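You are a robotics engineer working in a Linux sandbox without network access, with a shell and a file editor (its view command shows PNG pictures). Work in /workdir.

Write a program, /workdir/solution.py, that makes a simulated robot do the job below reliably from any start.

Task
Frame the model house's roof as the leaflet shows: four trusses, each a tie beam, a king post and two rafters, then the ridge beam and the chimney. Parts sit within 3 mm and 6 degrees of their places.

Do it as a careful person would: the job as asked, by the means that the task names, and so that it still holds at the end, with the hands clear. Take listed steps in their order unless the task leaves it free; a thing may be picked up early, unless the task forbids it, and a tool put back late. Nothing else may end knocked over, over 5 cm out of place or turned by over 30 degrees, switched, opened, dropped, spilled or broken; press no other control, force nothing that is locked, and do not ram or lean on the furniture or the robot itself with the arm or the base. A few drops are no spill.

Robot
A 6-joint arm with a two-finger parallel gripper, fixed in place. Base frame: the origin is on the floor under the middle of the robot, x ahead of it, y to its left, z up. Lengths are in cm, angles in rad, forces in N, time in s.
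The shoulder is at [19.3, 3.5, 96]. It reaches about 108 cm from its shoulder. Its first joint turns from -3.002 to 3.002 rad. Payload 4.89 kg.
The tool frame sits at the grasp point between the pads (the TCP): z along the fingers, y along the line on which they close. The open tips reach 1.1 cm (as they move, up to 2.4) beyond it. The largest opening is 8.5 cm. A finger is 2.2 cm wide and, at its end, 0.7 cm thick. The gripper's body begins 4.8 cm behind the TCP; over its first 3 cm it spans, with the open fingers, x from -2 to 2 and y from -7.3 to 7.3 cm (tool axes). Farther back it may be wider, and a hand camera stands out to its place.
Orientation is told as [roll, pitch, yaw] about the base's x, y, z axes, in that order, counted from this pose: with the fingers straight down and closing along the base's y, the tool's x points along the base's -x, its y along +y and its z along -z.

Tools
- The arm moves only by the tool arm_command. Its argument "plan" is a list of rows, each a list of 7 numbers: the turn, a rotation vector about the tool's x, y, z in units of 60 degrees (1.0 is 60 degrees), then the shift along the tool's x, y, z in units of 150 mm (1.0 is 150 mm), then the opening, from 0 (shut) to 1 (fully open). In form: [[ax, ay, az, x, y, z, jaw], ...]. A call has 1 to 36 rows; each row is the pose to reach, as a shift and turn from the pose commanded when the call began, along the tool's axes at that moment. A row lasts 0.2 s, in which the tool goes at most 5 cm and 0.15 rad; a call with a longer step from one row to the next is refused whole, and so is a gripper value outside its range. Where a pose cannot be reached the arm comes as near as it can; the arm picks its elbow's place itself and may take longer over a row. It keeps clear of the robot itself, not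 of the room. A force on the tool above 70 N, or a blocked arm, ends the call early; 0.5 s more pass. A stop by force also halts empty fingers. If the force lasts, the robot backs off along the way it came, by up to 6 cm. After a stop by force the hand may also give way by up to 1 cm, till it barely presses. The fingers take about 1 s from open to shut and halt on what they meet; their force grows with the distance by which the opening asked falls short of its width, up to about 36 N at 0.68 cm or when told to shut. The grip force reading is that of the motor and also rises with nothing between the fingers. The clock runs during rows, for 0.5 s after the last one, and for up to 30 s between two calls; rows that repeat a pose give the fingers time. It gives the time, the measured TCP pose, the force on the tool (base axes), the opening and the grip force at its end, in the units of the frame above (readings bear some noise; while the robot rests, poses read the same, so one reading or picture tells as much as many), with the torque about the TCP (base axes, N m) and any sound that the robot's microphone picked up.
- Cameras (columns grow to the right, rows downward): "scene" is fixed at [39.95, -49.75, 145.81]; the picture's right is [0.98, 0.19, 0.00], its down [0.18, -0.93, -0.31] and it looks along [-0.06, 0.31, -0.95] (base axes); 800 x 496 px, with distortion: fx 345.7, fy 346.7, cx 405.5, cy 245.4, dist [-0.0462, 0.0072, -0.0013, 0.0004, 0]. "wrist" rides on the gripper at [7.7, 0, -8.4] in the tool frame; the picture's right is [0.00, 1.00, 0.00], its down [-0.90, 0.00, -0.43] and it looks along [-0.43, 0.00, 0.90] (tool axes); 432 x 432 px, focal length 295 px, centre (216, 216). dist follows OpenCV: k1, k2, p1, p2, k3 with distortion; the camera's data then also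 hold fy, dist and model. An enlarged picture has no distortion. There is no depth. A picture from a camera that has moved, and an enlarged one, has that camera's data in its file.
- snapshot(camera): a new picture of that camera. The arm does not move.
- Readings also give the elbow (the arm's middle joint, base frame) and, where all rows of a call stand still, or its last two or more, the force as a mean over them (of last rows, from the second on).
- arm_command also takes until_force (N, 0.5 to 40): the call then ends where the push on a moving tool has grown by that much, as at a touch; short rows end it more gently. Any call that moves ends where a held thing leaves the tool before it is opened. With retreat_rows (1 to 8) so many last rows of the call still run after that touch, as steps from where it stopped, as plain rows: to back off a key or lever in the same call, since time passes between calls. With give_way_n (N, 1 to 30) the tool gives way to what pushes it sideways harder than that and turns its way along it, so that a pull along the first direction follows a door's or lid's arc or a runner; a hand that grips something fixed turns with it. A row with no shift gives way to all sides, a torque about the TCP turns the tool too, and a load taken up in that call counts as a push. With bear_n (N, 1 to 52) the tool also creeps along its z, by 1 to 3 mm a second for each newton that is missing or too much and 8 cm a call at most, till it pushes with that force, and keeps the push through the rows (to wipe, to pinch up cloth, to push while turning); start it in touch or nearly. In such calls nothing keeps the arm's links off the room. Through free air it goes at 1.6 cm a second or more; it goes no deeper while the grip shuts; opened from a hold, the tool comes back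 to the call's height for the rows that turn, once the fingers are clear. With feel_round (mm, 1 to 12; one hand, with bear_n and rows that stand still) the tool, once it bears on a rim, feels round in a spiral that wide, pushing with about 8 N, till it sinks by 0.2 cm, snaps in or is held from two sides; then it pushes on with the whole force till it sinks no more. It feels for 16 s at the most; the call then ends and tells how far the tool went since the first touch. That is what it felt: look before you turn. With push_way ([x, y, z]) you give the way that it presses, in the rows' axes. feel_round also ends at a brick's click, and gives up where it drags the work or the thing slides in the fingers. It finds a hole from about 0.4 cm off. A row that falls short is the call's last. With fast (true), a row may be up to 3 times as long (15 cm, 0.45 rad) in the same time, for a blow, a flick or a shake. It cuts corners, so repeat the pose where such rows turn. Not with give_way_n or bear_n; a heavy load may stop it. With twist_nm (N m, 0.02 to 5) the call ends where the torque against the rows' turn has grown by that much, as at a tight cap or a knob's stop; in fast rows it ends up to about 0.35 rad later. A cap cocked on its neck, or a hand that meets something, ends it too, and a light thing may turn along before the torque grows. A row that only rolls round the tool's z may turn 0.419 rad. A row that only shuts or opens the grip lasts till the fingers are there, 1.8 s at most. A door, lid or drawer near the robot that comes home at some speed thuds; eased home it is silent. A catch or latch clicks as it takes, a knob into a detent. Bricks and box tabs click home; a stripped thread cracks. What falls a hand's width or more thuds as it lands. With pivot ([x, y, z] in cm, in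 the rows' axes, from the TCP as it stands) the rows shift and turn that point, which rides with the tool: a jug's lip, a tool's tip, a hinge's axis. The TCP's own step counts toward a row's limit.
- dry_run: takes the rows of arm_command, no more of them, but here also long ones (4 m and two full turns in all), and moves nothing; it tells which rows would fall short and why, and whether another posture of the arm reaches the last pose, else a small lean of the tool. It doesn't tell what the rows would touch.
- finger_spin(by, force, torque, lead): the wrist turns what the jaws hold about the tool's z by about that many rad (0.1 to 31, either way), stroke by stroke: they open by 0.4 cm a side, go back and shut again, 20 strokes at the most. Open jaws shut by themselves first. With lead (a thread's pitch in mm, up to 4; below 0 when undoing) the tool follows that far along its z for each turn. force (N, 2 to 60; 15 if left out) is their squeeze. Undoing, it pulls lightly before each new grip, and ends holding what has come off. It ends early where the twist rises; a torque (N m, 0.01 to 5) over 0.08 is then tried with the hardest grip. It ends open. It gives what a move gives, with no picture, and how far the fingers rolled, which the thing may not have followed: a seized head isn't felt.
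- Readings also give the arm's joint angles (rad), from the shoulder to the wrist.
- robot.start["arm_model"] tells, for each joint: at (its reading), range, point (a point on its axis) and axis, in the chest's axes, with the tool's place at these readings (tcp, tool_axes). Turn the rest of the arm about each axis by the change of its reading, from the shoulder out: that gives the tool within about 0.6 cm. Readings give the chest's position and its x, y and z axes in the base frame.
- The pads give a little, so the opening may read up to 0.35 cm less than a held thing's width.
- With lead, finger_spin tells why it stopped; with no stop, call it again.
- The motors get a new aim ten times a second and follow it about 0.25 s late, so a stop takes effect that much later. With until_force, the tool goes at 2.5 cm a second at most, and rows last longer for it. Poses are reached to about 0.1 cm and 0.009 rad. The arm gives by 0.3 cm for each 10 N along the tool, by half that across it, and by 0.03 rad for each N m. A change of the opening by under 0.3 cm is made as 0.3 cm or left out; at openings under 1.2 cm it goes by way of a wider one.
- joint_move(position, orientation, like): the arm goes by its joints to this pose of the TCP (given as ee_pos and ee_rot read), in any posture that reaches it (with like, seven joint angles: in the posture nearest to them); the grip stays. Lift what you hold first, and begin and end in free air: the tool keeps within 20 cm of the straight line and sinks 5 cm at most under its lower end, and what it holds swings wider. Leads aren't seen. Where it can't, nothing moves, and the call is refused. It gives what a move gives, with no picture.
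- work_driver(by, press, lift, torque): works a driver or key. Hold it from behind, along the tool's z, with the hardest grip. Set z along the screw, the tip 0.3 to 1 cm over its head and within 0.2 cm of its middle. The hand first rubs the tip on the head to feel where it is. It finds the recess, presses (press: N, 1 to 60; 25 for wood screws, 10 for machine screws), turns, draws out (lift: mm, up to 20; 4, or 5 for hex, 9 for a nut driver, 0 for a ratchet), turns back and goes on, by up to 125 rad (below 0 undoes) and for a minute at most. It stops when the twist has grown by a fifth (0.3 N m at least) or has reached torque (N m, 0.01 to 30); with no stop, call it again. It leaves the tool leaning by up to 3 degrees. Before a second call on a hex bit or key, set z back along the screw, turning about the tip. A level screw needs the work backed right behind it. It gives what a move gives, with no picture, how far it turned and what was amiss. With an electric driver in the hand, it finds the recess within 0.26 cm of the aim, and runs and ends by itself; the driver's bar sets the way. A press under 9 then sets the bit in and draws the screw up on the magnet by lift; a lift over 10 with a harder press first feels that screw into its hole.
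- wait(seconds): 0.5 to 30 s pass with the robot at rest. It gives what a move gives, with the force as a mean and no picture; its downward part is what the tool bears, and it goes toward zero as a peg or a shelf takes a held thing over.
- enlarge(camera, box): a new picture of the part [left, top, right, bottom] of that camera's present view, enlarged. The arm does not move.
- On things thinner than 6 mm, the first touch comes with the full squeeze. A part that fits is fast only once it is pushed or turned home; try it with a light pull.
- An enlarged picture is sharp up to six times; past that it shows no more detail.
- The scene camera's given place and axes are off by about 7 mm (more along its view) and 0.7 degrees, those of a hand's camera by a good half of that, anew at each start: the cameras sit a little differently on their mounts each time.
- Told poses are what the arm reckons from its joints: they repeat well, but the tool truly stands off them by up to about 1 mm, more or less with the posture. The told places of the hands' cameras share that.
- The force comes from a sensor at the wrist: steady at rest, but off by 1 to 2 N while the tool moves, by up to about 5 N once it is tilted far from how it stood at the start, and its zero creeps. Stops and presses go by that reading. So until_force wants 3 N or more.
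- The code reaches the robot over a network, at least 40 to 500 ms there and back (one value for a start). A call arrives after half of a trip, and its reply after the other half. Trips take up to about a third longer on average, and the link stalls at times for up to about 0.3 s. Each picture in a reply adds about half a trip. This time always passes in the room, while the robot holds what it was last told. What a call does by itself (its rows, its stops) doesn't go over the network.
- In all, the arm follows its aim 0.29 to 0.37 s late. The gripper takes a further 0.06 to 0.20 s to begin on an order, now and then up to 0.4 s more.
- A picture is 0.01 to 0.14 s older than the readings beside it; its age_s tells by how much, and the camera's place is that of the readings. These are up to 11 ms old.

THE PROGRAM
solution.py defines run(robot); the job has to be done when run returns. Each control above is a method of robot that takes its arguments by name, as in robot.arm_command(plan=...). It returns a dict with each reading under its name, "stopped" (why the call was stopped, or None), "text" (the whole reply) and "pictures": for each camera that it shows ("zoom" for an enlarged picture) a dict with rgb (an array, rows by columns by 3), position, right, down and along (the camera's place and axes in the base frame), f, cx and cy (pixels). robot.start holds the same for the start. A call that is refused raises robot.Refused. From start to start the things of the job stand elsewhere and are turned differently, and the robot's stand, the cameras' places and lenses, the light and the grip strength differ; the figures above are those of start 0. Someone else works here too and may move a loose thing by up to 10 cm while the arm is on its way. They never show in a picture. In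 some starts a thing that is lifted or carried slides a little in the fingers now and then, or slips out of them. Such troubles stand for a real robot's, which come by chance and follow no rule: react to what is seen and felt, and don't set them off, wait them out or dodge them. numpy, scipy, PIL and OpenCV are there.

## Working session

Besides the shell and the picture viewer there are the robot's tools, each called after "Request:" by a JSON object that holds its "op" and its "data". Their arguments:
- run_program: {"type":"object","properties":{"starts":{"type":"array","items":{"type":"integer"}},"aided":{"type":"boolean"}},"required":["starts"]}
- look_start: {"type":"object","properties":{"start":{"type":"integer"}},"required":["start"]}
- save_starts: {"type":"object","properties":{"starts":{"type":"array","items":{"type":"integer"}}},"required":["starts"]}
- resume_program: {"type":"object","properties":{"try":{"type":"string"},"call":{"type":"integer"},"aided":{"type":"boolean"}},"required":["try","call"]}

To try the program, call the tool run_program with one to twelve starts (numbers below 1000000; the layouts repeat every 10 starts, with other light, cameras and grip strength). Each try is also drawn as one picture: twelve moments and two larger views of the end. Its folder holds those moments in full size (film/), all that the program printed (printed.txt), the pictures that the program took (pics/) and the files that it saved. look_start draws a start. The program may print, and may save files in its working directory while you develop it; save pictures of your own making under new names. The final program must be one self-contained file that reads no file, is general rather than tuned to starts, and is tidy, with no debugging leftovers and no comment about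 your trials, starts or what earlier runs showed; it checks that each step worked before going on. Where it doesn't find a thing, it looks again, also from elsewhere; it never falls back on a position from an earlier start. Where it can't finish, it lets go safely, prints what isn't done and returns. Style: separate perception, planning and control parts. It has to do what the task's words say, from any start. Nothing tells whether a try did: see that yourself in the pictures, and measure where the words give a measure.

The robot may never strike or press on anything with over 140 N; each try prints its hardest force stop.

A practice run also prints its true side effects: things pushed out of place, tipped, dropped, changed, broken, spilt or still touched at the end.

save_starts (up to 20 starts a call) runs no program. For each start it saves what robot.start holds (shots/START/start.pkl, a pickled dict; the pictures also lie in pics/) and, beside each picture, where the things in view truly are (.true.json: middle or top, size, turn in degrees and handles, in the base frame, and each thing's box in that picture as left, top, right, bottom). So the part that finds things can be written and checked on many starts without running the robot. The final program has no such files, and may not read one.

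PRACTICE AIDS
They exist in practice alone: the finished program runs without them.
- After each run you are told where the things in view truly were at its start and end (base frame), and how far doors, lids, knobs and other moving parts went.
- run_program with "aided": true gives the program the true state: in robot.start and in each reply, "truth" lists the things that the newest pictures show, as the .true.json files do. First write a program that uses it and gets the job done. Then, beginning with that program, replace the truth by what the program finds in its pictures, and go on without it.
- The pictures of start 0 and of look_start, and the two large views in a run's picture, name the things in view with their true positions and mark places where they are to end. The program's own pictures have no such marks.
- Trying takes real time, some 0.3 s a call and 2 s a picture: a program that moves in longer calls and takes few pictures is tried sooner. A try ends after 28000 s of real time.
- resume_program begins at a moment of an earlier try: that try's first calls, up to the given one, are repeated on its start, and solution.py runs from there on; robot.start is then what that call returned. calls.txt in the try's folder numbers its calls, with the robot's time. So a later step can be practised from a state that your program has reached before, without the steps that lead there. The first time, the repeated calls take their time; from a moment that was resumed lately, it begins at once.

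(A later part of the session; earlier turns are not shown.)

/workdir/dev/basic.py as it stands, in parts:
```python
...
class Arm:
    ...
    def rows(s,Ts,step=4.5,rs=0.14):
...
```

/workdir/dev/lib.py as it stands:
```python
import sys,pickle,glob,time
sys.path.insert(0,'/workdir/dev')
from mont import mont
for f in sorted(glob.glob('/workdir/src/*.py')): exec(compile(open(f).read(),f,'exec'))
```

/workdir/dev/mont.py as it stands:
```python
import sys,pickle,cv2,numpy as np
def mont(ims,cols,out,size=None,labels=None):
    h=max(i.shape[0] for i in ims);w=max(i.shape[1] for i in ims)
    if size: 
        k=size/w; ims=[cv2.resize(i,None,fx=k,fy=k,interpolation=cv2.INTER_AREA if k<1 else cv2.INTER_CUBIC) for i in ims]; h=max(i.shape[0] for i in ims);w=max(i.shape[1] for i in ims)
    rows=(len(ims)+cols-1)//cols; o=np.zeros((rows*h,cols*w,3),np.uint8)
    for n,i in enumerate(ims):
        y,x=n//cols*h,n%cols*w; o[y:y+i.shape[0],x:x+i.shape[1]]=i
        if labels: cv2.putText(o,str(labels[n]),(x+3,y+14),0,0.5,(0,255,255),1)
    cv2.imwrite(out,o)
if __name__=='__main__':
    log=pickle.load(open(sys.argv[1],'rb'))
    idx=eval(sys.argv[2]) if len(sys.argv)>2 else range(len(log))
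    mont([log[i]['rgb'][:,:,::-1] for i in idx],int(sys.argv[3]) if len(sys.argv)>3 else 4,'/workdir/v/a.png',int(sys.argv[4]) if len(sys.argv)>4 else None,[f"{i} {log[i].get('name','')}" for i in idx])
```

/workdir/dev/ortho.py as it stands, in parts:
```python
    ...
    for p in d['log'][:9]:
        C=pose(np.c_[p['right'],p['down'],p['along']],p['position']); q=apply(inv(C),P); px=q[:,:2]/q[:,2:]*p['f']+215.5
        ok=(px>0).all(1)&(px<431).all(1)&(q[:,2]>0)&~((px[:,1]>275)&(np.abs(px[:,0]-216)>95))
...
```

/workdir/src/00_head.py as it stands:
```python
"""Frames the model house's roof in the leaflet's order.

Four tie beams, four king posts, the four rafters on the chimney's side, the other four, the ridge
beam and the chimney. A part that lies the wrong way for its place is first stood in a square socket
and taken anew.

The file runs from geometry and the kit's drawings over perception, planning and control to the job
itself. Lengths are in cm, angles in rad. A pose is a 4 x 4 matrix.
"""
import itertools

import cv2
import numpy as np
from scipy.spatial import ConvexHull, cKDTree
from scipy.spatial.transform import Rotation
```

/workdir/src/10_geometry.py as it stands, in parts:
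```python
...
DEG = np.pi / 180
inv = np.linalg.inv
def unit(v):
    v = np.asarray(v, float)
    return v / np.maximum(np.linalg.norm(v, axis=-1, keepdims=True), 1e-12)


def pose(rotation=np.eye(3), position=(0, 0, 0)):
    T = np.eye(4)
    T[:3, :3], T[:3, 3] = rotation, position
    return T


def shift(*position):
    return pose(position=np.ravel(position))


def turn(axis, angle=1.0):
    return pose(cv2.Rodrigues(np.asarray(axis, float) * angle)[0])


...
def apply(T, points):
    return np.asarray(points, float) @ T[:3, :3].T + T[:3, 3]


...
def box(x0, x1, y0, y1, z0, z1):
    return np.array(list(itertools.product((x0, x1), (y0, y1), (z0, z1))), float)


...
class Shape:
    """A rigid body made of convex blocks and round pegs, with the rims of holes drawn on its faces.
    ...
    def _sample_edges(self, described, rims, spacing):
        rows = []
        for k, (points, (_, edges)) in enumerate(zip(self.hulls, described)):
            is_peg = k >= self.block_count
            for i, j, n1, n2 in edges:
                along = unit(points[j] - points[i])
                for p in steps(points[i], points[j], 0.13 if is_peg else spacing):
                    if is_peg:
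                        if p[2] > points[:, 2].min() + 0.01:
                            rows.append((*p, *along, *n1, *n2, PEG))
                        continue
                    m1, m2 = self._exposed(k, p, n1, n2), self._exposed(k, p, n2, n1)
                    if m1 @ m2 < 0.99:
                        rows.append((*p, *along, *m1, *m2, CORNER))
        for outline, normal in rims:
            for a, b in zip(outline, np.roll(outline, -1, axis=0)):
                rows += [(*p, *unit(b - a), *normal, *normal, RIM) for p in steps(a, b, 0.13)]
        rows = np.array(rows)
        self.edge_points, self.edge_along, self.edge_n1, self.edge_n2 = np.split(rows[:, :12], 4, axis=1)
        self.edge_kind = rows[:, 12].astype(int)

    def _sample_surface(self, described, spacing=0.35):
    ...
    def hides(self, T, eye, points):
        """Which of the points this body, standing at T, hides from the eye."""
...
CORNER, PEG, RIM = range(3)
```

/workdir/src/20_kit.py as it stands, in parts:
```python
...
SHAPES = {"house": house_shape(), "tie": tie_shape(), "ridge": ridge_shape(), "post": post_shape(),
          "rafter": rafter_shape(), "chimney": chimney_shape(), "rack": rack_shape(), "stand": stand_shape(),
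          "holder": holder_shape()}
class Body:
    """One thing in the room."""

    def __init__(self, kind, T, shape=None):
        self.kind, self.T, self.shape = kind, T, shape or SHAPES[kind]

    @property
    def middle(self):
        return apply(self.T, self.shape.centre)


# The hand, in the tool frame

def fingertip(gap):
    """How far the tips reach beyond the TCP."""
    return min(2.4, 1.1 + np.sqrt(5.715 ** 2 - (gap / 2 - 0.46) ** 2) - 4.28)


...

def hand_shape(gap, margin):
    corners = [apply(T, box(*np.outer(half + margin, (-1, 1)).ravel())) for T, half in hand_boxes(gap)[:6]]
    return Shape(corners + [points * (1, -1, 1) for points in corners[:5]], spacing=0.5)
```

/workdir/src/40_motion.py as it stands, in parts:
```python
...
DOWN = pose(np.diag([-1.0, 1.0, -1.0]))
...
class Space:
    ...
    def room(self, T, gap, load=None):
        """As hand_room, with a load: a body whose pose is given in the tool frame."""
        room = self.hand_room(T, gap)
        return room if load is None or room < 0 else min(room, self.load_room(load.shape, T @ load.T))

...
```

```bash
cd /workdir && export OMP_NUM_THREADS=1 OPENBLAS_NUM_THREADS=1 && cat > src/30_fit.py <<'E'


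# ======================================================================================================
# Perception: pictures, and laying a drawing over them
# ======================================================================================================

BRIGHTNESS_AND_HUES = np.array([[1 / 3, 1 / 3, 1 / 3], [1, -1, 0], [0.5, 0.5, -1]], np.float32).T
POSTURE_ERROR = 0.05
FLAT = np.array([1.0, 1.0, 0.02, 0.001, 0.001, 0.3])
FREE = np.array([1.0, 1.0, 0.7, 0.25, 0.25, 0.3])


def camera_pose(picture):
    axes = np.column_stack([picture["right"], picture["down"], picture["along"]])
    return pose(Rotation.from_matrix(axes).as_matrix(), picture["position"])


class Lens:
    """What all pictures of the hand camera share: its seat on the tool and the colour that it gives the table."""

    def __init__(self, picture, tool):
        self.told, self.error = inv(tool) @ camera_pose(picture), np.eye(4)
        self.f, self.size = picture["f"], picture["rgb"].shape[1]
        self.table_colour = None

    @property
    def seat(self):
        return self.told @ self.error


class View:
    """One picture. offset is how far the hand truly stood off its told place."""

    def __init__(self, picture, lens, tool, gap):
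        self.lens, self.told, self.offset = lens, camera_pose(picture), np.zeros(3)
        self.rgb, self.f = picture["rgb"], picture["f"]
        self.centre = np.array([picture["cx"], picture["cy"]]) - 0.5
        self.size = np.array(self.rgb.shape[1::-1])
        self.tool, self.in_hand = tool, [Body("hand", tool, hand_shape(round(gap, 1)))]
        self.tones = cv2.GaussianBlur(self.rgb.astype(np.float32), (0, 0), 0.8) @ BRIGHTNESS_AND_HUES
        self.paints = None

    @property
    def T(self):
        return shift(self.offset) @ self.told @ self.lens.error

    def project(self, points):
        """Pixels and depths of points."""
        seen = apply(inv(self.T), points)
        return seen[..., :2] / np.maximum(seen[..., 2:], 0.01) * self.f + self.centre, seen[..., 2]

    def rays(self, pixels):
        """Directions through pixels, one unit deep."""
        flat = (pixels - self.centre) / self.f
        return np.concatenate([flat, np.ones_like(flat[..., :1])], -1) @ self.T[:3, :3].T

    def shows(self, points, blockers):
        """Which points lie in the picture with nothing in front of them."""
        pixels, depth = self.project(points)
        shown = (pixels > 4).all(1) & (pixels < self.size - 5).all(1) & (depth > 1)
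        eye = self.T[:3, 3]
        for body in blockers if shown.any() else ():
            to_body, which = body.middle - eye, np.flatnonzero(shown)
            if len(which) and (np.linalg.norm(np.cross(unit(points[which] - eye), to_body), axis=1) < body.shape.radius).any():
                shown[which] = ~body.shape.hides(body.T, eye, points[which])
        return shown


class Trace:
    """The edges of one body that one view should show, and where the picture has them."""

    def __init__(self, view, body, others):
        self.view, self.body, shape = view, body, body.shape
        to_eye = unit(apply(inv(body.T), view.T[:3, 3]) - shape.edge_points)
        one, other = (to_eye * shape.edge_n1).sum(1), (to_eye * shape.edge_n2).sum(1)
        outline = (one > 0) != (other > 0)
        which = np.flatnonzero(np.where(shape.edge_kind == PEG, outline, np.maximum(one, other) > 0.1))
        blockers = [body] + [b for b in (*view.in_hand, *others) if b is not body]
        self.which = which[view.shows(apply(body.T, shape.edge_points[which]), blockers)]
        self.telling = (outline | (shape.edge_kind == RIM))[self.which]

    def search(self, reach):
        """Looks across each edge, reach cm to either side, for the nearest clear step in tone."""
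        view, T, shape = self.view, self.body.T, self.body.shape
        self.points = apply(T, shape.edge_points[self.which])
        self.pixels, depth = view.project(self.points)
        self.scale = view.f / np.maximum(depth, 1)
        along = view.project(self.points + 0.01 * shape.edge_along[self.which] @ T[:3, :3].T)[0] - self.pixels
        self.length = np.minimum(1, 100 * np.linalg.norm(along, axis=1) / self.scale)
        along = unit(along)
        self.across = along[:, ::-1] * (1, -1)
        self.reach = np.clip(reach * self.scale, 2.0, 40)[:, None]
        span = np.arange(-int(self.reach.max()) - 3, int(self.reach.max()) + 4)
        line = self.pixels[:, None] + span[:, None] * self.across[:, None]
        profile = sum(cv2.remap(view.tones, (line + side * along[:, None]).astype(np.float32), None, cv2.INTER_LINEAR,
                                borderMode=cv2.BORDER_REPLICATE) for side in (-1.5, 0, 1.5)) / 3
        step = np.linalg.norm(profile[:, 2:] - profile[:, :-2], axis=2) / (profile[:, 1:-1, 0] + 30)
        before, here, after, span = step[:, :-2], step[:, 1:-1], step[:, 2:], span[2:-2]
        merit = ((here >= before) & (here > after) & (np.abs(span) <= self.reach)) * np.minimum(here, 0.2)
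        best = np.arange(len(merit)), (merit * np.exp(-(span / self.reach) ** 2)).argmax(1)
        before, here, after = before[best], here[best], after[best]
        self.miss = span[best[1]] + np.clip((before - after) / np.minimum(before - 2 * here + after, -1e-9) / 2, -0.5, 0.5)
        self.clarity = (merit[best] > 0) * here ** 4 / (here ** 4 + 0.07 ** 4)
        return self

    @property
    def noise(self):
        return np.hypot(0.55, 0.025 * self.scale)


def traces(bodies, views, others):
    found = [Trace(view, body, others) for view in views for body in bodies]
    return [trace for trace in found if len(trace.which) >= 5]


def fit(spreads, views, others, reaches, axes=np.eye(3), drift=POSTURE_ERROR, lens_spread=None):
    """Moves bodies till their edges lie on those of the pictures.

    spreads tells for each body how far off it may be: three shifts and three turns, in the given axes.
    The views' offsets are found along with them, and so is the camera's seat if it has a lens_spread.
    """
    bodies, lens = list(spreads), views[0].lens
    first_view = 6 * len(bodies)
    first_lens = first_view + 3 * len(views)
    spread = np.concatenate([*spreads.values(), np.full(3 * len(views), drift),
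                             np.zeros(6) if lens_spread is None else lens_spread])
    stiffness = 1 / np.maximum(spread, 1e-6) ** 2
    moved, found = np.zeros(len(spread)), None
    moved[first_view:first_lens] = np.ravel([view.offset for view in views]) * (drift > 0)
    for reach in reaches:
        found = found or traces(bodies, views, [*bodies, *(body for body in others if body not in spreads)])
        normal, pull = np.diag(stiffness), -stiffness * moved
        for trace in found:
            view, body = trace.search(reach).view, trace.body
            seen = apply(inv(view.T), trace.points)
            slope = np.column_stack([trace.across, -(trace.across * seen[:, :2]).sum(1) / seen[:, 2]]) * trace.scale[:, None]
            world = slope @ view.T[:3, :3].T
            J = np.hstack([world @ axes, np.cross(trace.points - body.middle, world) @ axes, -world,
                           -slope, -np.cross(seen, slope)])
            tolerance = np.maximum(trace.noise, trace.reach[:, 0] / 3)
            weight = trace.clarity * trace.length / (1 + (trace.miss / tolerance) ** 2) / (2 * trace.noise) ** 2
            slots = np.r_[6 * bodies.index(body) + np.arange(6), first_view + 3 * views.index(view) + np.arange(3),
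                          first_lens + np.arange(6)]
            normal[np.ix_(slots, slots)] += J.T @ (J * weight[:, None])
            pull[slots] += J.T @ (weight * trace.miss)
        change = np.linalg.solve(normal, pull)
        moved += change
        for body, step in zip(bodies, change[:first_view].reshape(-1, 6)):
            body.T = shift(body.middle + axes @ step[:3]) @ turn(axes @ step[3:]) @ shift(-body.middle) @ body.T
        for view, step in zip(views, change[first_view:first_lens].reshape(-1, 3)):
            view.offset = view.offset + step
        if lens_spread is not None:
            lens.error = lens.error @ shift(change[-6:-3]) @ turn(change[-3:])
        if reach > 0.25:
            found = None


def agreement(body, views, others):
    """The share of a body's outline that the pictures bear out, and the share of it that they could."""
    good = total = 0.0
    for trace in traces([body], views, others):
        weight = trace.search(0.12).length * trace.telling
        good += (weight * trace.clarity / (1 + (trace.miss / (1.5 * trace.noise)) ** 4)).sum()
        total += weight.sum()
    return good / max(total, 1e-9), total / (0.25 * (body.shape.edge_kind != PEG).sum())
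E
python3 - <<'E'
import re
s=open('/workdir/src/20_kit.py').read()
s=s.replace("def hand_shape(gap, margin):\n","@functools.lru_cache(None)\ndef hand_shape(gap, margin=0.1):\n")
open('/workdir/src/20_kit.py','w').write(s)
s=open('/workdir/src/00_head.py').read()
s=s.replace("import itertools","import functools\nimport itertools")
open('/workdir/src/00_head.py','w').write(s)
E
cat >> dev/lib.py <<'E'
np.set_printoptions(suppress=True,linewidth=200,precision=3)
def at(x,y,z,yaw,rx=0,ry=0): return shift(x,y,z)@turn(Z,yaw*DEG)@turn(Y,ry*DEG)@turn(X,rx*DEG)
def show(T): return str(np.round(T[:3,3],2))+str(np.round(Rotation.from_matrix(T[:3,:3]).as_euler('xyz',degrees=True),1))
def draw(view,bodies,k=2,others=None):
    im=cv2.resize(view.rgb[:,:,::-1],None,fx=k,fy=k,interpolation=cv2.INTER_CUBIC)
    for t in traces(bodies,[view],others or bodies):
        t.search(.12)
        for p,c,m,n in zip(t.pixels,t.clarity,t.miss,t.noise):
            x,y=np.round((p+.5)*k-.5).astype(int); im[max(y,0):y+2,max(x,0):x+2]=(0,255,0) if c>.5 and abs(m)<1.5*n else (255,0,255)
    return im
def survey(s,run='009'):
    d=pickle.load(open(f'/workdir/runs/{run}_start{s}/log.pkl','rb')); st=d['start']
    tool=pose(Rotation.from_euler('xyz',st['ee_rot']).as_matrix(),st['ee_pos'])@DOWN
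    lens=Lens(st['pictures']['wrist'],tool)
    return st,lens,[View(p,lens,p['tool'],p['gap']) for p in d['log']]
def true_house(st):
    t=[t for t in st['truth'] if t['name']=='model house'][0]
    return at(*t['centre'][:2],74,t['yaw'])@shift(1.75,0,0)
E
cat > dev/t.py <<'E'
exec(open('/workdir/dev/lib.py').read())
for s in (20,1,12,13,24,25,26,17,18,9):
    st,lens,V=survey(s); h=Body('house',true_house(st)); t0=time.time()
    fit({h:np.array([1,1,1,.001,.001,.1])},V,[],[1,.7,.5,.3,.2,.15,.1,.1],lens_spread=np.r_[[.6]*3,[.01]*3])
    print(s,show(inv(true_house(st))@h.T),'lens',show(lens.error),np.round(agreement(h,V,[]),2),np.abs([v.offset for v in V]).max().round(3),round(time.time()-t0,1))
E
python3 dev/t.py
```

```text
20 [-0.2   0.08  0.15][0.  0.  0.1] lens [ 0.22 -0.4   0.01][ 0.1 -0.3  0.1] [ 0.79 13.24] 0.041 0.3
1 [-0.    0.09  0.09][ 0.   0.  -0.1] lens [-0.33 -0.34 -0.77][ 0.2  0.3 -0.2] [ 0.71 15.35] 0.204 0.3
12 [ 0.05 -0.02  0.16][-0.1 -0.1  0.1] lens [-0.13  0.13 -0.2 ][-0.1  0.1 -0.5] [ 0.84 13.01] 0.046 0.3
13 [ 0.06 -0.08  0.13][-0.  -0.  -0.3] lens [ 0.22  0.01 -0.49][-0.3  0.1  0.2] [ 0.77 14.64] 0.059 0.3
24 [0.04 0.02 0.27][-0.   0.   0.1] lens [-0.13 -0.24 -0.26][ 0.  -0.7 -0.2] [ 0.73 15.11] 0.165 0.3
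25 [-0.03 -0.09  0.06][-0.   0.  -0.4] lens [-0.27  0.11 -0.26][ 0.2 -0.1  0. ] [ 0.8  14.92] 0.041 0.3
26 [ 0.02 -0.    0.11][-0.  -0.  -0.2] lens [0.26 0.1  0.18][ 0.  -0.1  0.1] [ 0.83 14.14] 0.038 0.3
17 [-0.07  0.02 -0.17][ 0.   0.  -0.2] lens [-0.28 -0.32 -0.34][0.4 0.  0.1] [ 0.77 13.62] 0.093 0.3
18 [-0.06 -0.02  0.15][-0.  -0.  -0.4] lens [-0.26  0.25  0.11][ 0.1  0.4 -0. ] [ 0.87 11.98] 0.038 0.3
9 [0.07 0.02 0.1 ][-0.   0.  -0.4] lens [ 0.15 -0.24 -0.71][-0.  -0.5  0.1] [ 0.84 15.72] 0.033 0.3
```

```bash
cd /workdir && export OMP_NUM_THREADS=1 OPENBLAS_NUM_THREADS=1 && cat > dev/t.py <<'E'
exec(open('/workdir/dev/lib.py').read())
ims=[]
for s in (1,24):
    st,lens,V=survey(s); h=Body('house',true_house(st)); t0=time.time()
    fit({h:np.array([1,1,1,.001,.001,.1])},V,[],[1,.7,.5,.3,.2,.15,.1,.1],lens_spread=np.r_[[.6]*3,[.01]*3])
    print(np.array([v.offset for v in V]).T)
    ims+=[draw(V[i],[h]) for i in (9,10)]
mont(ims,2,'v/a.png')
E
python3 dev/t.py
```

```text
[[ 0.     0.091  0.051  0.     0.     0.097 -0.07   0.026  0.    -0.016 -0.053 -0.054 -0.072]
 [ 0.    -0.004 -0.073  0.     0.     0.204 -0.047  0.021  0.     0.064 -0.061 -0.047 -0.058]
 [ 0.     0.038  0.025  0.     0.     0.02  -0.029  0.026  0.    -0.025 -0.006 -0.045 -0.003]]
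[[ 0.     0.067 -0.068  0.     0.    -0.025  0.04   0.067  0.    -0.014  0.014  0.084 -0.165]
 [ 0.    -0.013  0.02   0.     0.    -0.006 -0.006 -0.043  0.     0.022 -0.063  0.013  0.077]
 [ 0.     0.025  0.015  0.     0.    -0.02  -0.063 -0.003  0.    -0.057 -0.019 -0.025  0.147]]
```

View /workdir/v/a.png

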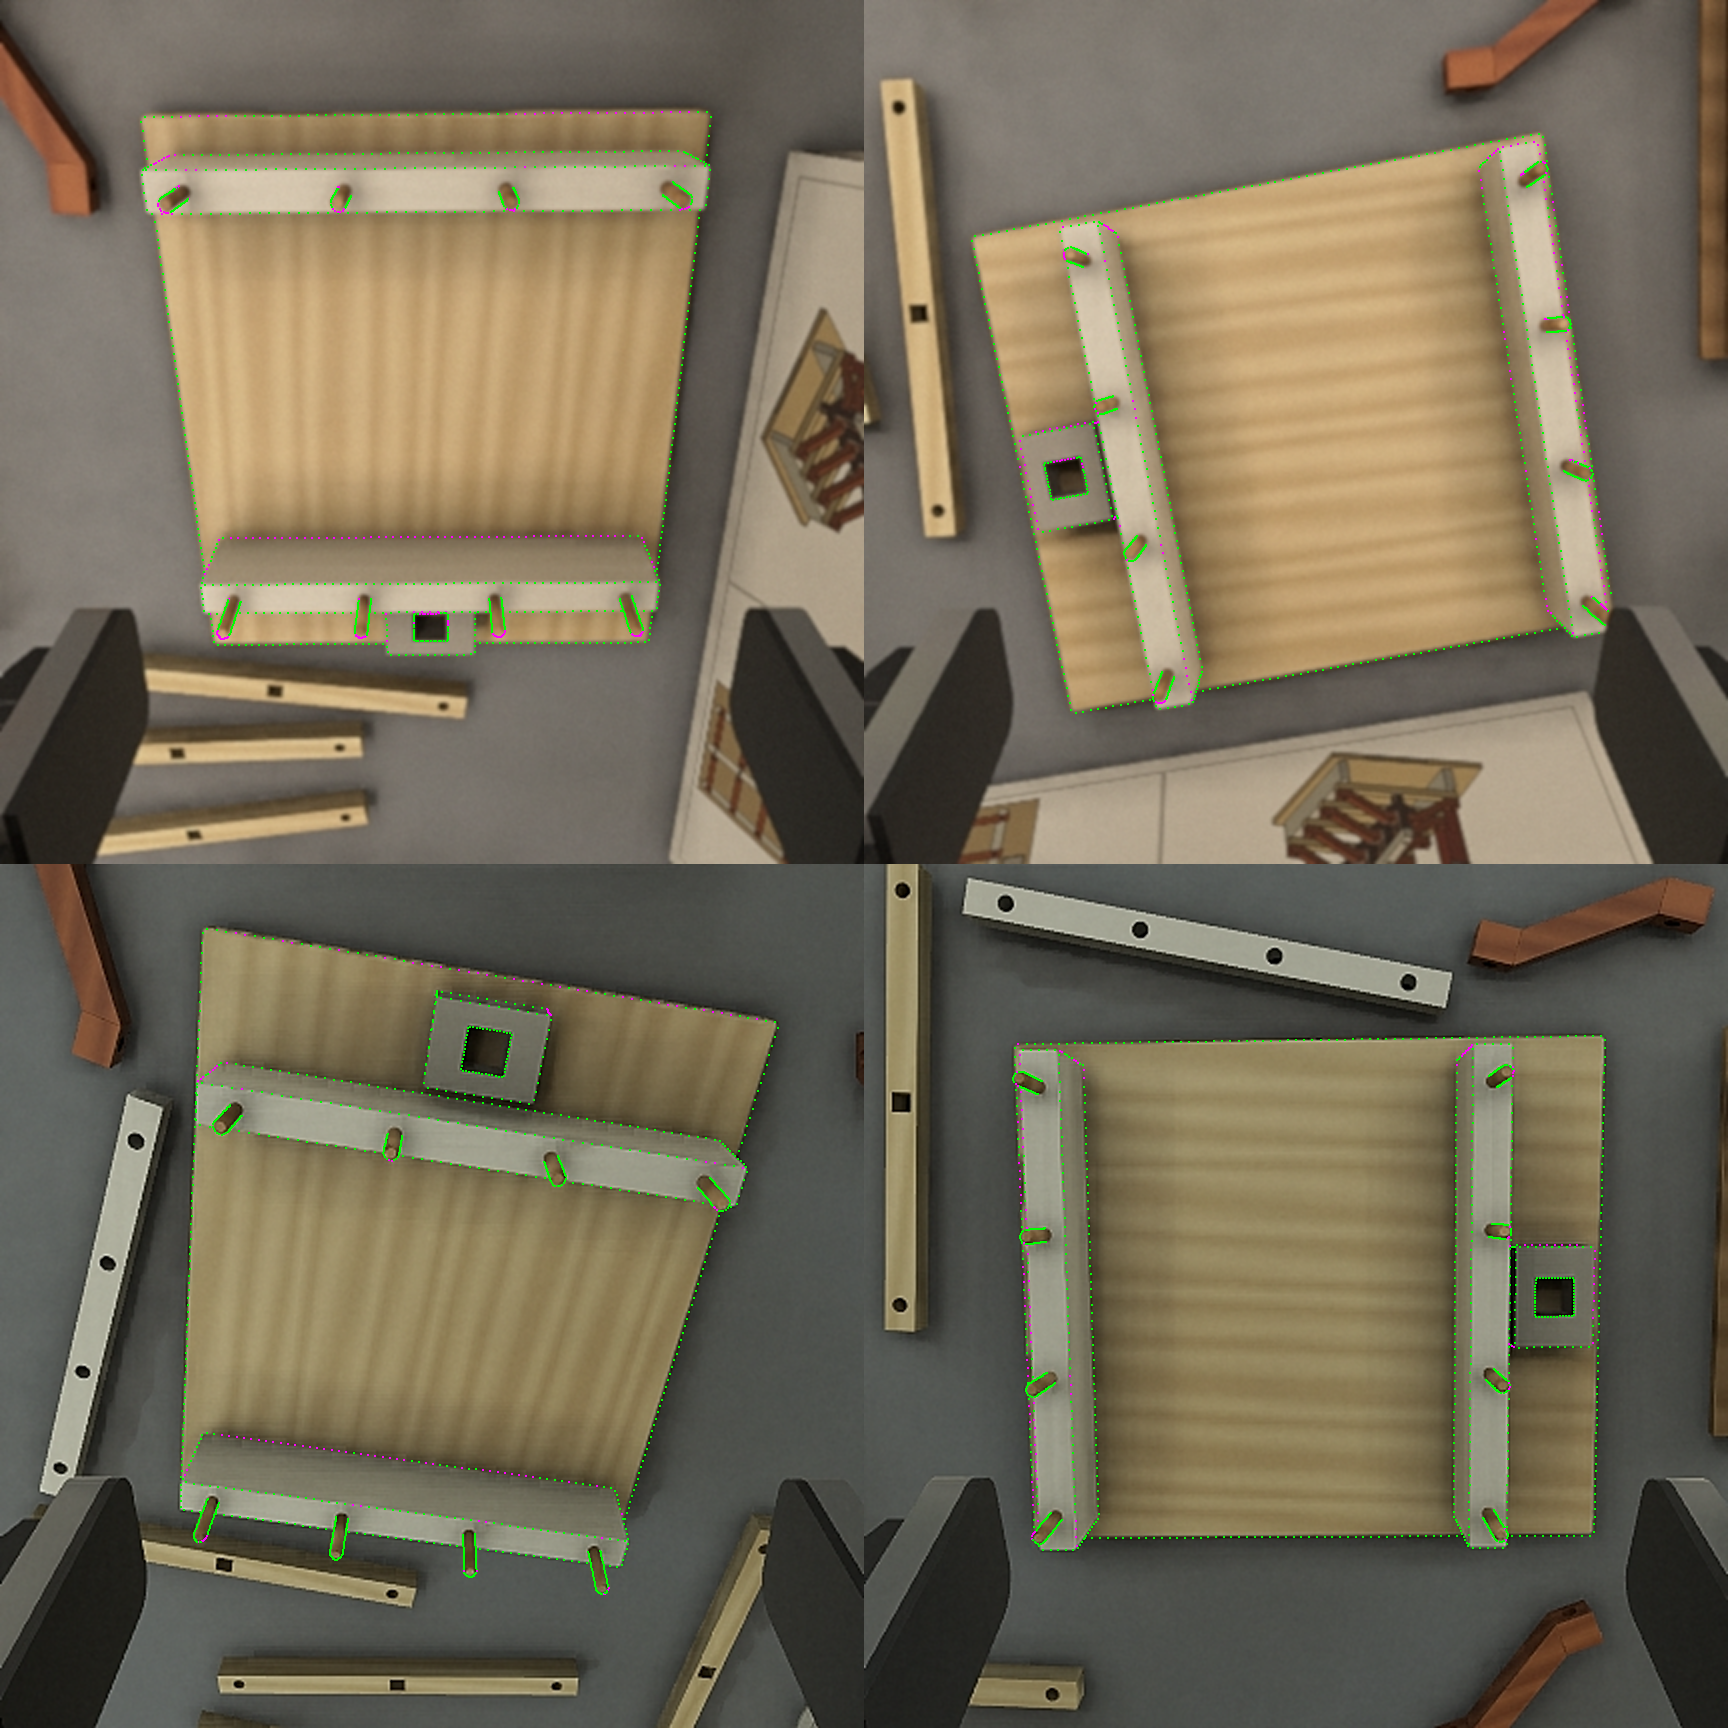

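```bash
cd /workdir && export OMP_NUM_THREADS=1 OPENBLAS_NUM_THREADS=1 && python3 - <<'E'
s=open('/workdir/src/30_fit.py').read()
s=s.replace('''        self.lens, self.told, self.offset = lens, camera_pose(picture), np.zeros(3)''','''        self.lens, self.told, self.offset = lens, camera_pose(picture), np.zeros(3)''')
s=s.replace('''        self.tool, self.in_hand = tool, [Body("hand", tool, hand_shape(round(gap, 1)))]
''','''        self.tool, self.gap = tool, gap
        self.riders = [Body("hand", tool, hand_shape(round(gap, 1)), rides=True)]
''')
s=s.replace('''        return shift(self.offset) @ self.told @ self.lens.error
''','''        return self.told @ self.lens.error

    def place(self, body):
        """Where the hand, at this picture's posture, would have to reckon the body to be."""
        return body.T if body.rides else shift(-self.offset) @ body.T
''')
s=s.replace('''        blockers = [body] + [b for b in (*view.in_hand, *others) if b is not body]
''','''        blockers = [body] + [b for b in (*view.riders, *others) if b is not body and body.kind != "pads"]
''')
s=s.replace("view, T, shape = self.view, self.body.T, self.body.shape","view, T, shape = self.view, self.view.place(self.body), self.body.shape")
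s=s.replace("for view in views for body in bodies]","for view in views for body in bodies if not body.rides or body in view.riders]")
s=s.replace("world) @ axes, -world,\n","world) @ axes, -world * (not body.rides),\n")
s=s.replace("[*bodies, *(body for body in others if body not in spreads)]","[body for body in {*bodies, *others} if not body.rides]")
open('/workdir/src/30_fit.py','w').write(s)
s=open('/workdir/src/20_kit.py').read()
s=s.replace('''    """One thing in the room."""

    def __init__(self, kind, T, shape=None):
        self.kind, self.T, self.shape = kind, T, shape or SHAPES[kind]
''','''    """One thing in the room, or one that rides with the hand."""

    def __init__(self, kind, T, shape=None, rides=False):
        self.kind, self.T, self.shape, self.rides = kind, T, shape or SHAPES[kind], rides
''')
s+='''

def pads_shape(gap):
    """The two fingertips, with only the straight edges of their gripping faces and ends."""
    tip = fingertip(gap)
    shape = Shape([box(-1.1, 1.1, s * gap / 2, s * (gap / 2 + 0.7), tip - 3.8, tip) for s in (-1, 1)], spacing=0.1)
    x, y, z = np.abs(shape.edge_points[:, 0]), np.abs(shape.edge_points[:, 1]) - gap / 2, tip - shape.edge_points[:, 2]
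    shape.keep_edges((y < 0.01) & (z < 3.0) & ((x < 0.7) | (z > 0.4)))
    return shape
'''
open('/workdir/src/20_kit.py','w').write(s)
s=open('/workdir/src/10_geometry.py').read()
s=s.replace('''        rows = np.array(rows)
        self.edge_points, self.edge_along, self.edge_n1, self.edge_n2 = np.split(rows[:, :12], 4, axis=1)
        self.edge_kind = rows[:, 12].astype(int)
''','''        self._edges = np.array(rows)
        self.keep_edges(slice(None))

    def keep_edges(self, which):
        self._edges = self._edges[which]
        self.edge_points, self.edge_along, self.edge_n1, self.edge_n2 = np.split(self._edges[:, :12], 4, axis=1)
        self.edge_kind = self._edges[:, 12].astype(int)
''')
open('/workdir/src/10_geometry.py','w').write(s)
E
cat > dev/t.py <<'E'
exec(open('/workdir/dev/lib.py').read())
ims=[]
for s in (20,1,12,13,24,25,26,17,18,9):
    st,lens,V=survey(s); h=Body('house',true_house(st)); t0=time.time()
    fit({h:np.array([1,1,1,.001,.001,.1])},V,[],[1,.7,.5,.3,.2,.15,.1,.1],lens_spread=np.r_[[.6]*3,[.01]*3])
    e0=lens.error.copy(); P=[]
    for v in V[:9]:
        p=Body('pads',v.tool,pads_shape(v.gap),True); v.riders.append(p); P.append(p)
    fit({p:np.zeros(6) for p in P},V[:9],[],[.4,.3,.2,.1,.1,.05,.05],lens_spread=np.r_[[.6]*3,[.0]*3])
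    print(s,(lens.error-e0)[:3,3],np.round(agreement(P[1],V,[]),2),end=' ')
    fit({h:np.array([1,1,1,.001,.001,.1]),**{p:np.zeros(6) for p in P}},V,[],[.3,.2,.15,.1,.1],lens_spread=np.r_[[.6]*3,[.01]*3])
    print(show(inv(true_house(st))@h.T),'lens',show(lens.error),np.abs([v.offset for v in V]).max().round(3))
    if s in(1,24,26): ims.append(draw(V[0],[P[0]],4)[1050:])
mont(ims,1,'v/a.png',1400)
E
python3 dev/t.py
```

```text
20 [-0.034  0.109  0.09 ] [0.72 2.12] [-0.18  0.13  0.1 ][0.  0.  0.1] lens [ 0.19 -0.28  0.09][ 0.2 -0.3  0.1] 0.083
1 [0.086 0.061 0.065] [0.62 2.07] [0.03 0.01 0.03][ 0.1  0.1 -0.3] lens [-0.2  -0.28 -0.72][0.3 0.2 0. ] 0.13
12 [0.035 0.074 0.049] [0.67 2.06] [ 0.09 -0.01  0.14][-0.1 -0.1  0.1] lens [-0.09  0.21 -0.16][-0.   0.1 -0.5] 0.074
13 [-0.013  0.126  0.107] [0.66 2.05] [ 0.06 -0.02  0.06][-0.1 -0.  -0.3] lens [ 0.21  0.15 -0.39][-0.1  0.1  0.2] 0.091
24 [-0.099 -0.04   0.241] [0.65 2.11] [0.02 0.02 0.11][-0.1 -0.  -0. ] lens [-0.25 -0.28 -0.02][ 0.  -0.5 -0.1] 0.089
25 [-0.033  0.127  0.115] [0.73 2.06] [-0.02 -0.03 -0.02][-0.1  0.1 -0.4] lens [-0.31  0.26 -0.16][ 0.3 -0.1  0. ] 0.106
26 [0.006 0.112 0.059] [0.67 2.08] [0.02 0.05 0.09][-0.1 -0.  -0.2] lens [0.27 0.22 0.23][ 0.1 -0.1  0.1] 0.07
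17 [-0.036  0.178 -0.232] [0.64 2.07] [-0.09  0.07  0.08][-0.   0.  -0.2] lens [-0.32 -0.14 -0.58][0.4 0.1 0.1] 0.068
18 [0.01  0.107 0.097] [0.69 2.07] [-0.05  0.02  0.09][-0.1 -0.  -0.4] lens [-0.25  0.37  0.2 ][ 0.3  0.3 -0. ] 0.062
9 [-0.021  0.132  0.073] [0.6  2.06] [0.08 0.07 0.07][-0.1  0.  -0.4] lens [ 0.13 -0.1  -0.65][ 0.1 -0.5  0.1] 0.097
```

View /workdir/v/a.png

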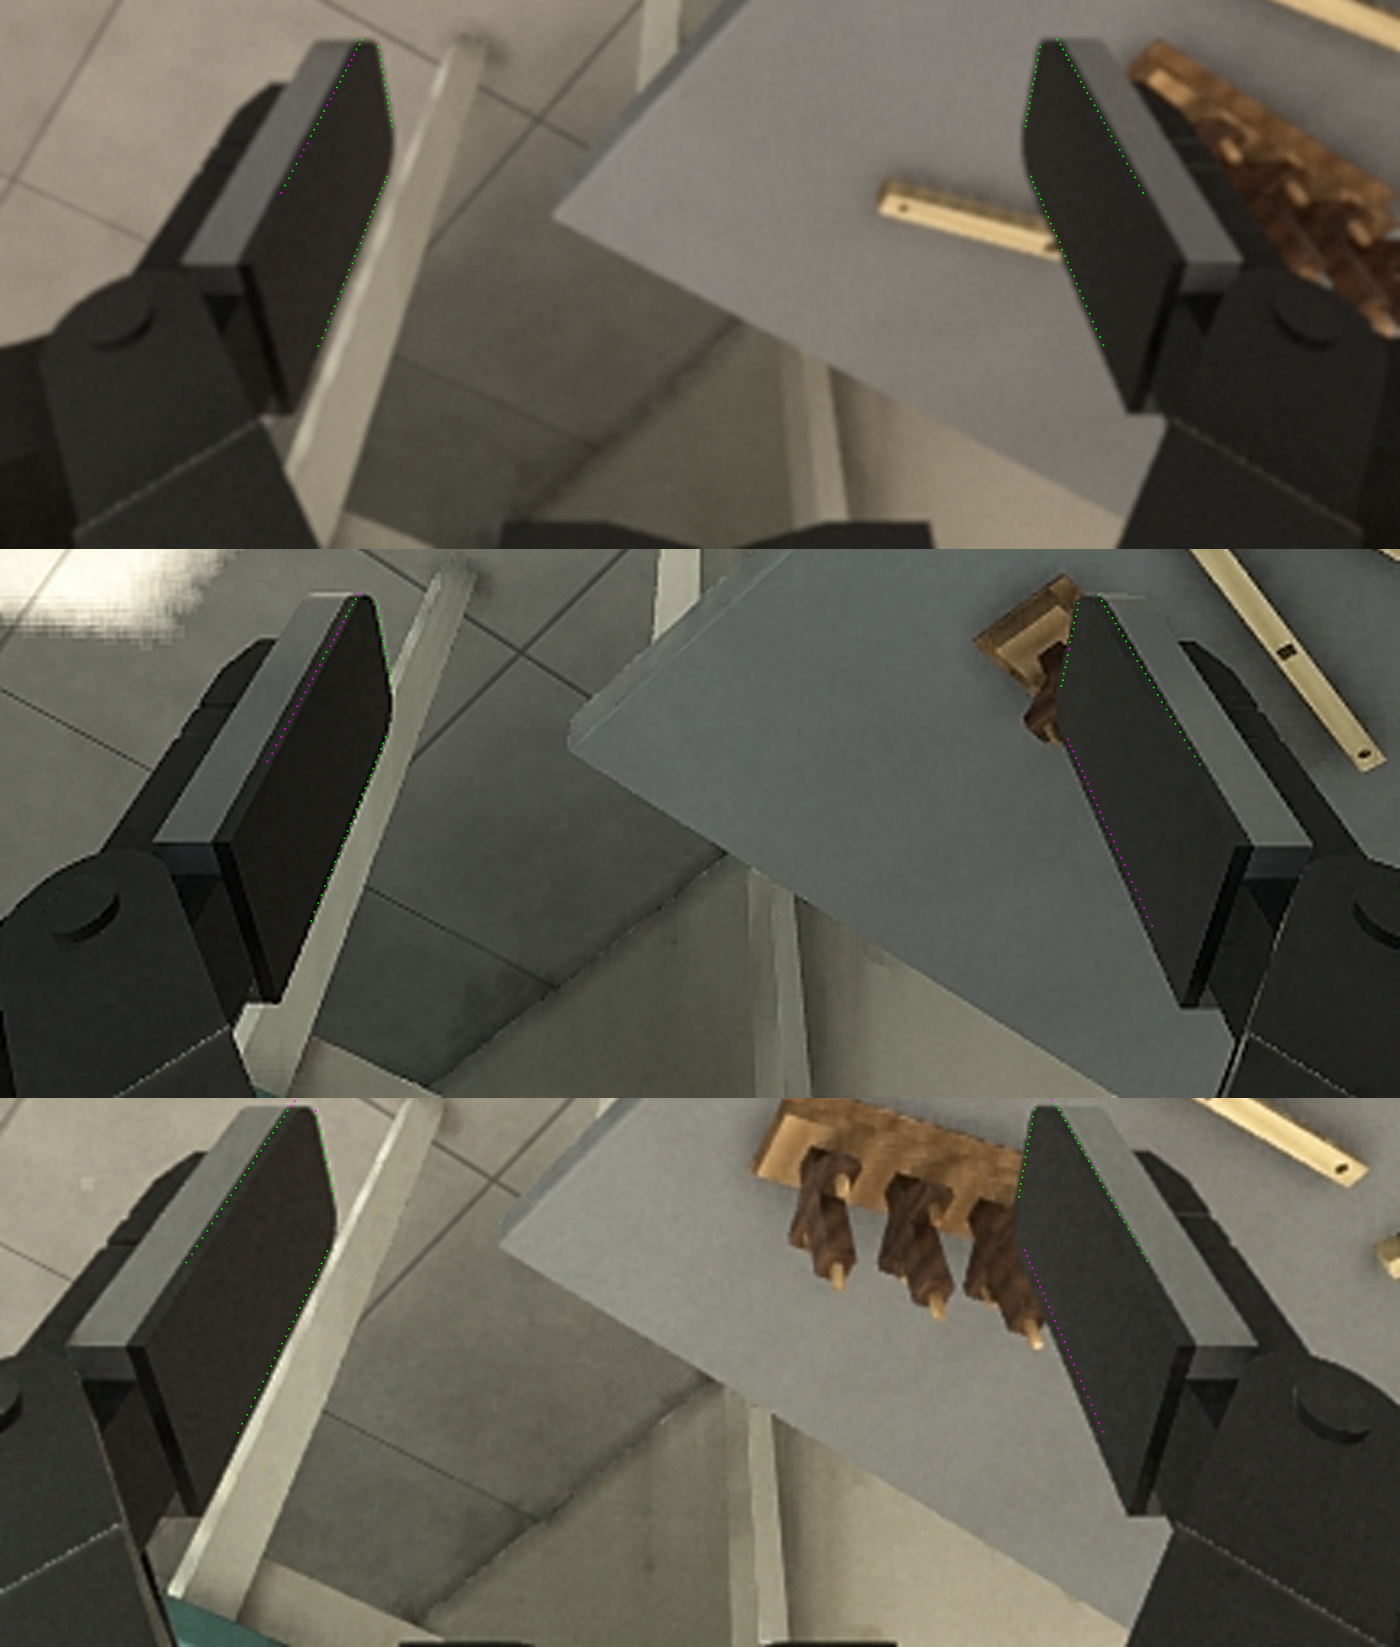

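```bash
cd /workdir && export OMP_NUM_THREADS=1 OPENBLAS_NUM_THREADS=1 && cat > dev/t.py <<'E'
exec(open('/workdir/dev/lib.py').read())
def pads(gap,t=.1,dz=0,w=1.1,dy=0):
    tip=fingertip(gap)+dz; gap=gap+2*dy
    shape = Shape([np.vstack([box(-w, w, s * (gap / 2+t), s * (gap / 2 + 0.7), tip - 3.8, tip),box(-w,-w,s*gap/2,s*gap/2,tip-3.8,tip)]) for s in (-1, 1)], spacing=0.1)
    return shape
def pads(gap,t=.1,dz=0,w=1.1,dy=0):
    tip=fingertip(gap)+dz; g=gap/2+dy
    a=Shape([box(-w, w, s * g, s * (g + 0.7), tip - 3.8, tip) for s in (-1, 1)], spacing=0.1)
    P=a.edge_points; x,y,z=P[:,0],np.abs(P[:,1])-g,tip-P[:,2]
    top=(y<.01)&(x>w-.01); k=(y < 0.01) & (z < 3.3) & ((np.abs(x) < 0.7) | (z > 0.4))
    P[top,1]+=np.sign(P[top,1])*t; P[top,0]+=.001
    a.keep_edges(k); return a
D=[]
for s in (20,1,12,13,24,25,26,17,18,9):
    st,lens,V=survey(s); h=Body('house',true_house(st))
    fit({h:np.array([1,1,1,.001,.001,.1])},V,[],[1,.7,.5,.3,.2,.15,.1,.1],lens_spread=np.r_[[.6]*3,[.01]*3])
    D.append((s,st,lens,V,h,lens.error.copy()))
for kw in (dict(t=.1),dict(t=.13),dict(t=.1,dy=-.03),dict(t=.1,w=1.05)):
    out=[]
    for s,st,lens,V,h,e0 in D:
        lens.error=e0.copy(); P=[]
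        for v in V[:9]:
            p=Body('pads',v.tool,pads(v.gap,**kw),True); v.riders[1:]=[p]; P.append(p)
        fit({p:np.zeros(6) for p in P},V[:9],[],[.4,.3,.2,.1,.1,.05,.05],lens_spread=np.r_[[.6]*3,[.0]*3])
        m=np.concatenate([t.search(.05).miss[t.clarity>.5] for t in traces(P,V[:9],[])])
        d=(lens.error-e0)[:3,3]; h=Body('house',h.T)
        fit({h:np.array([1,1,1,.001,.001,.1]),**{p:np.zeros(6) for p in P}},V,[],[.3,.2,.15,.1,.1],lens_spread=np.r_[[.6]*3,[.01]*3])
        out.append([*d,m.std(),*(h.T-true_house(st))[:3,3],np.std([v.offset for v in V])])
    print(kw,np.median(out,0),np.std(out,0))
E
python3 dev/t.py
```

```text
{'t': 0.1} [-0.016  0.03   0.038  0.56   0.008 -0.009  0.099  0.017] [0.047 0.052 0.114 0.065 0.051 0.072 0.041 0.005]
{'t': 0.13} [-0.015  0.006  0.024  0.621  0.    -0.016  0.104  0.015] [0.047 0.052 0.114 0.072 0.051 0.075 0.041 0.004]
{'t': 0.1, 'dy': -0.03} [-0.018  0.048  0.122  0.577  0.022  0.006  0.027  0.024] [0.047 0.051 0.113 0.063 0.052 0.067 0.042 0.005]
{'t': 0.1, 'w': 1.05} [-0.016  0.043  0.042  0.861  0.012 -0.006  0.098  0.018] [0.047 0.051 0.114 0.114 0.051 0.07  0.041 0.005]
```

```bash
cd /workdir && export OMP_NUM_THREADS=1 OPENBLAS_NUM_THREADS=1 && python3 - <<'E'
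s=open('/workdir/src/20_kit.py').read()
i=s.index('def pads_shape')
s=s[:i]+'''def pads_shape(gap):
    """The two fingertips, with only the straight edges that frame their black gripping faces."""
    tip = fingertip(gap)
    shape = Shape([box(-1.1, 1.1, s * gap / 2, s * (gap / 2 + 0.7), tip - 3.8, tip) for s in (-1, 1)], spacing=0.1)
    x, y, z = shape.edge_points.T
    kept = (np.abs(y) < gap / 2 + 0.01) & (z > tip - 3.3) & ((np.abs(x) < 0.7) | (z < tip - 0.4))
    y += PAD_THICKNESS * np.sign(y) * (x > 1.09)
    shape.keep_edges(kept)
    return shape
'''
s=s.replace("# The hand, in the tool frame\n","# The hand, in the tool frame\n\nPAD_THICKNESS = 0.1\n\n")
open('/workdir/src/20_kit.py','w').write(s)
E
cat > dev/t.py <<'E'
exec(open('/workdir/dev/lib.py').read())
st,lens,V=survey(18)
ims=[V[i].rgb[:,:,::-1] for i in (5,6,7,10,12)]
for s in (8,18,28,38):
    ims.append(pickle.load(open(f'shots/{s}/start.pkl','rb'))['pictures']['scene']['rgb'][:,:,::-1])
mont(ims[:5],3,'v/a.png',600)
mont(ims[5:],2,'v/b.png')
E
python3 dev/t.py
```

```text
(no output)
```

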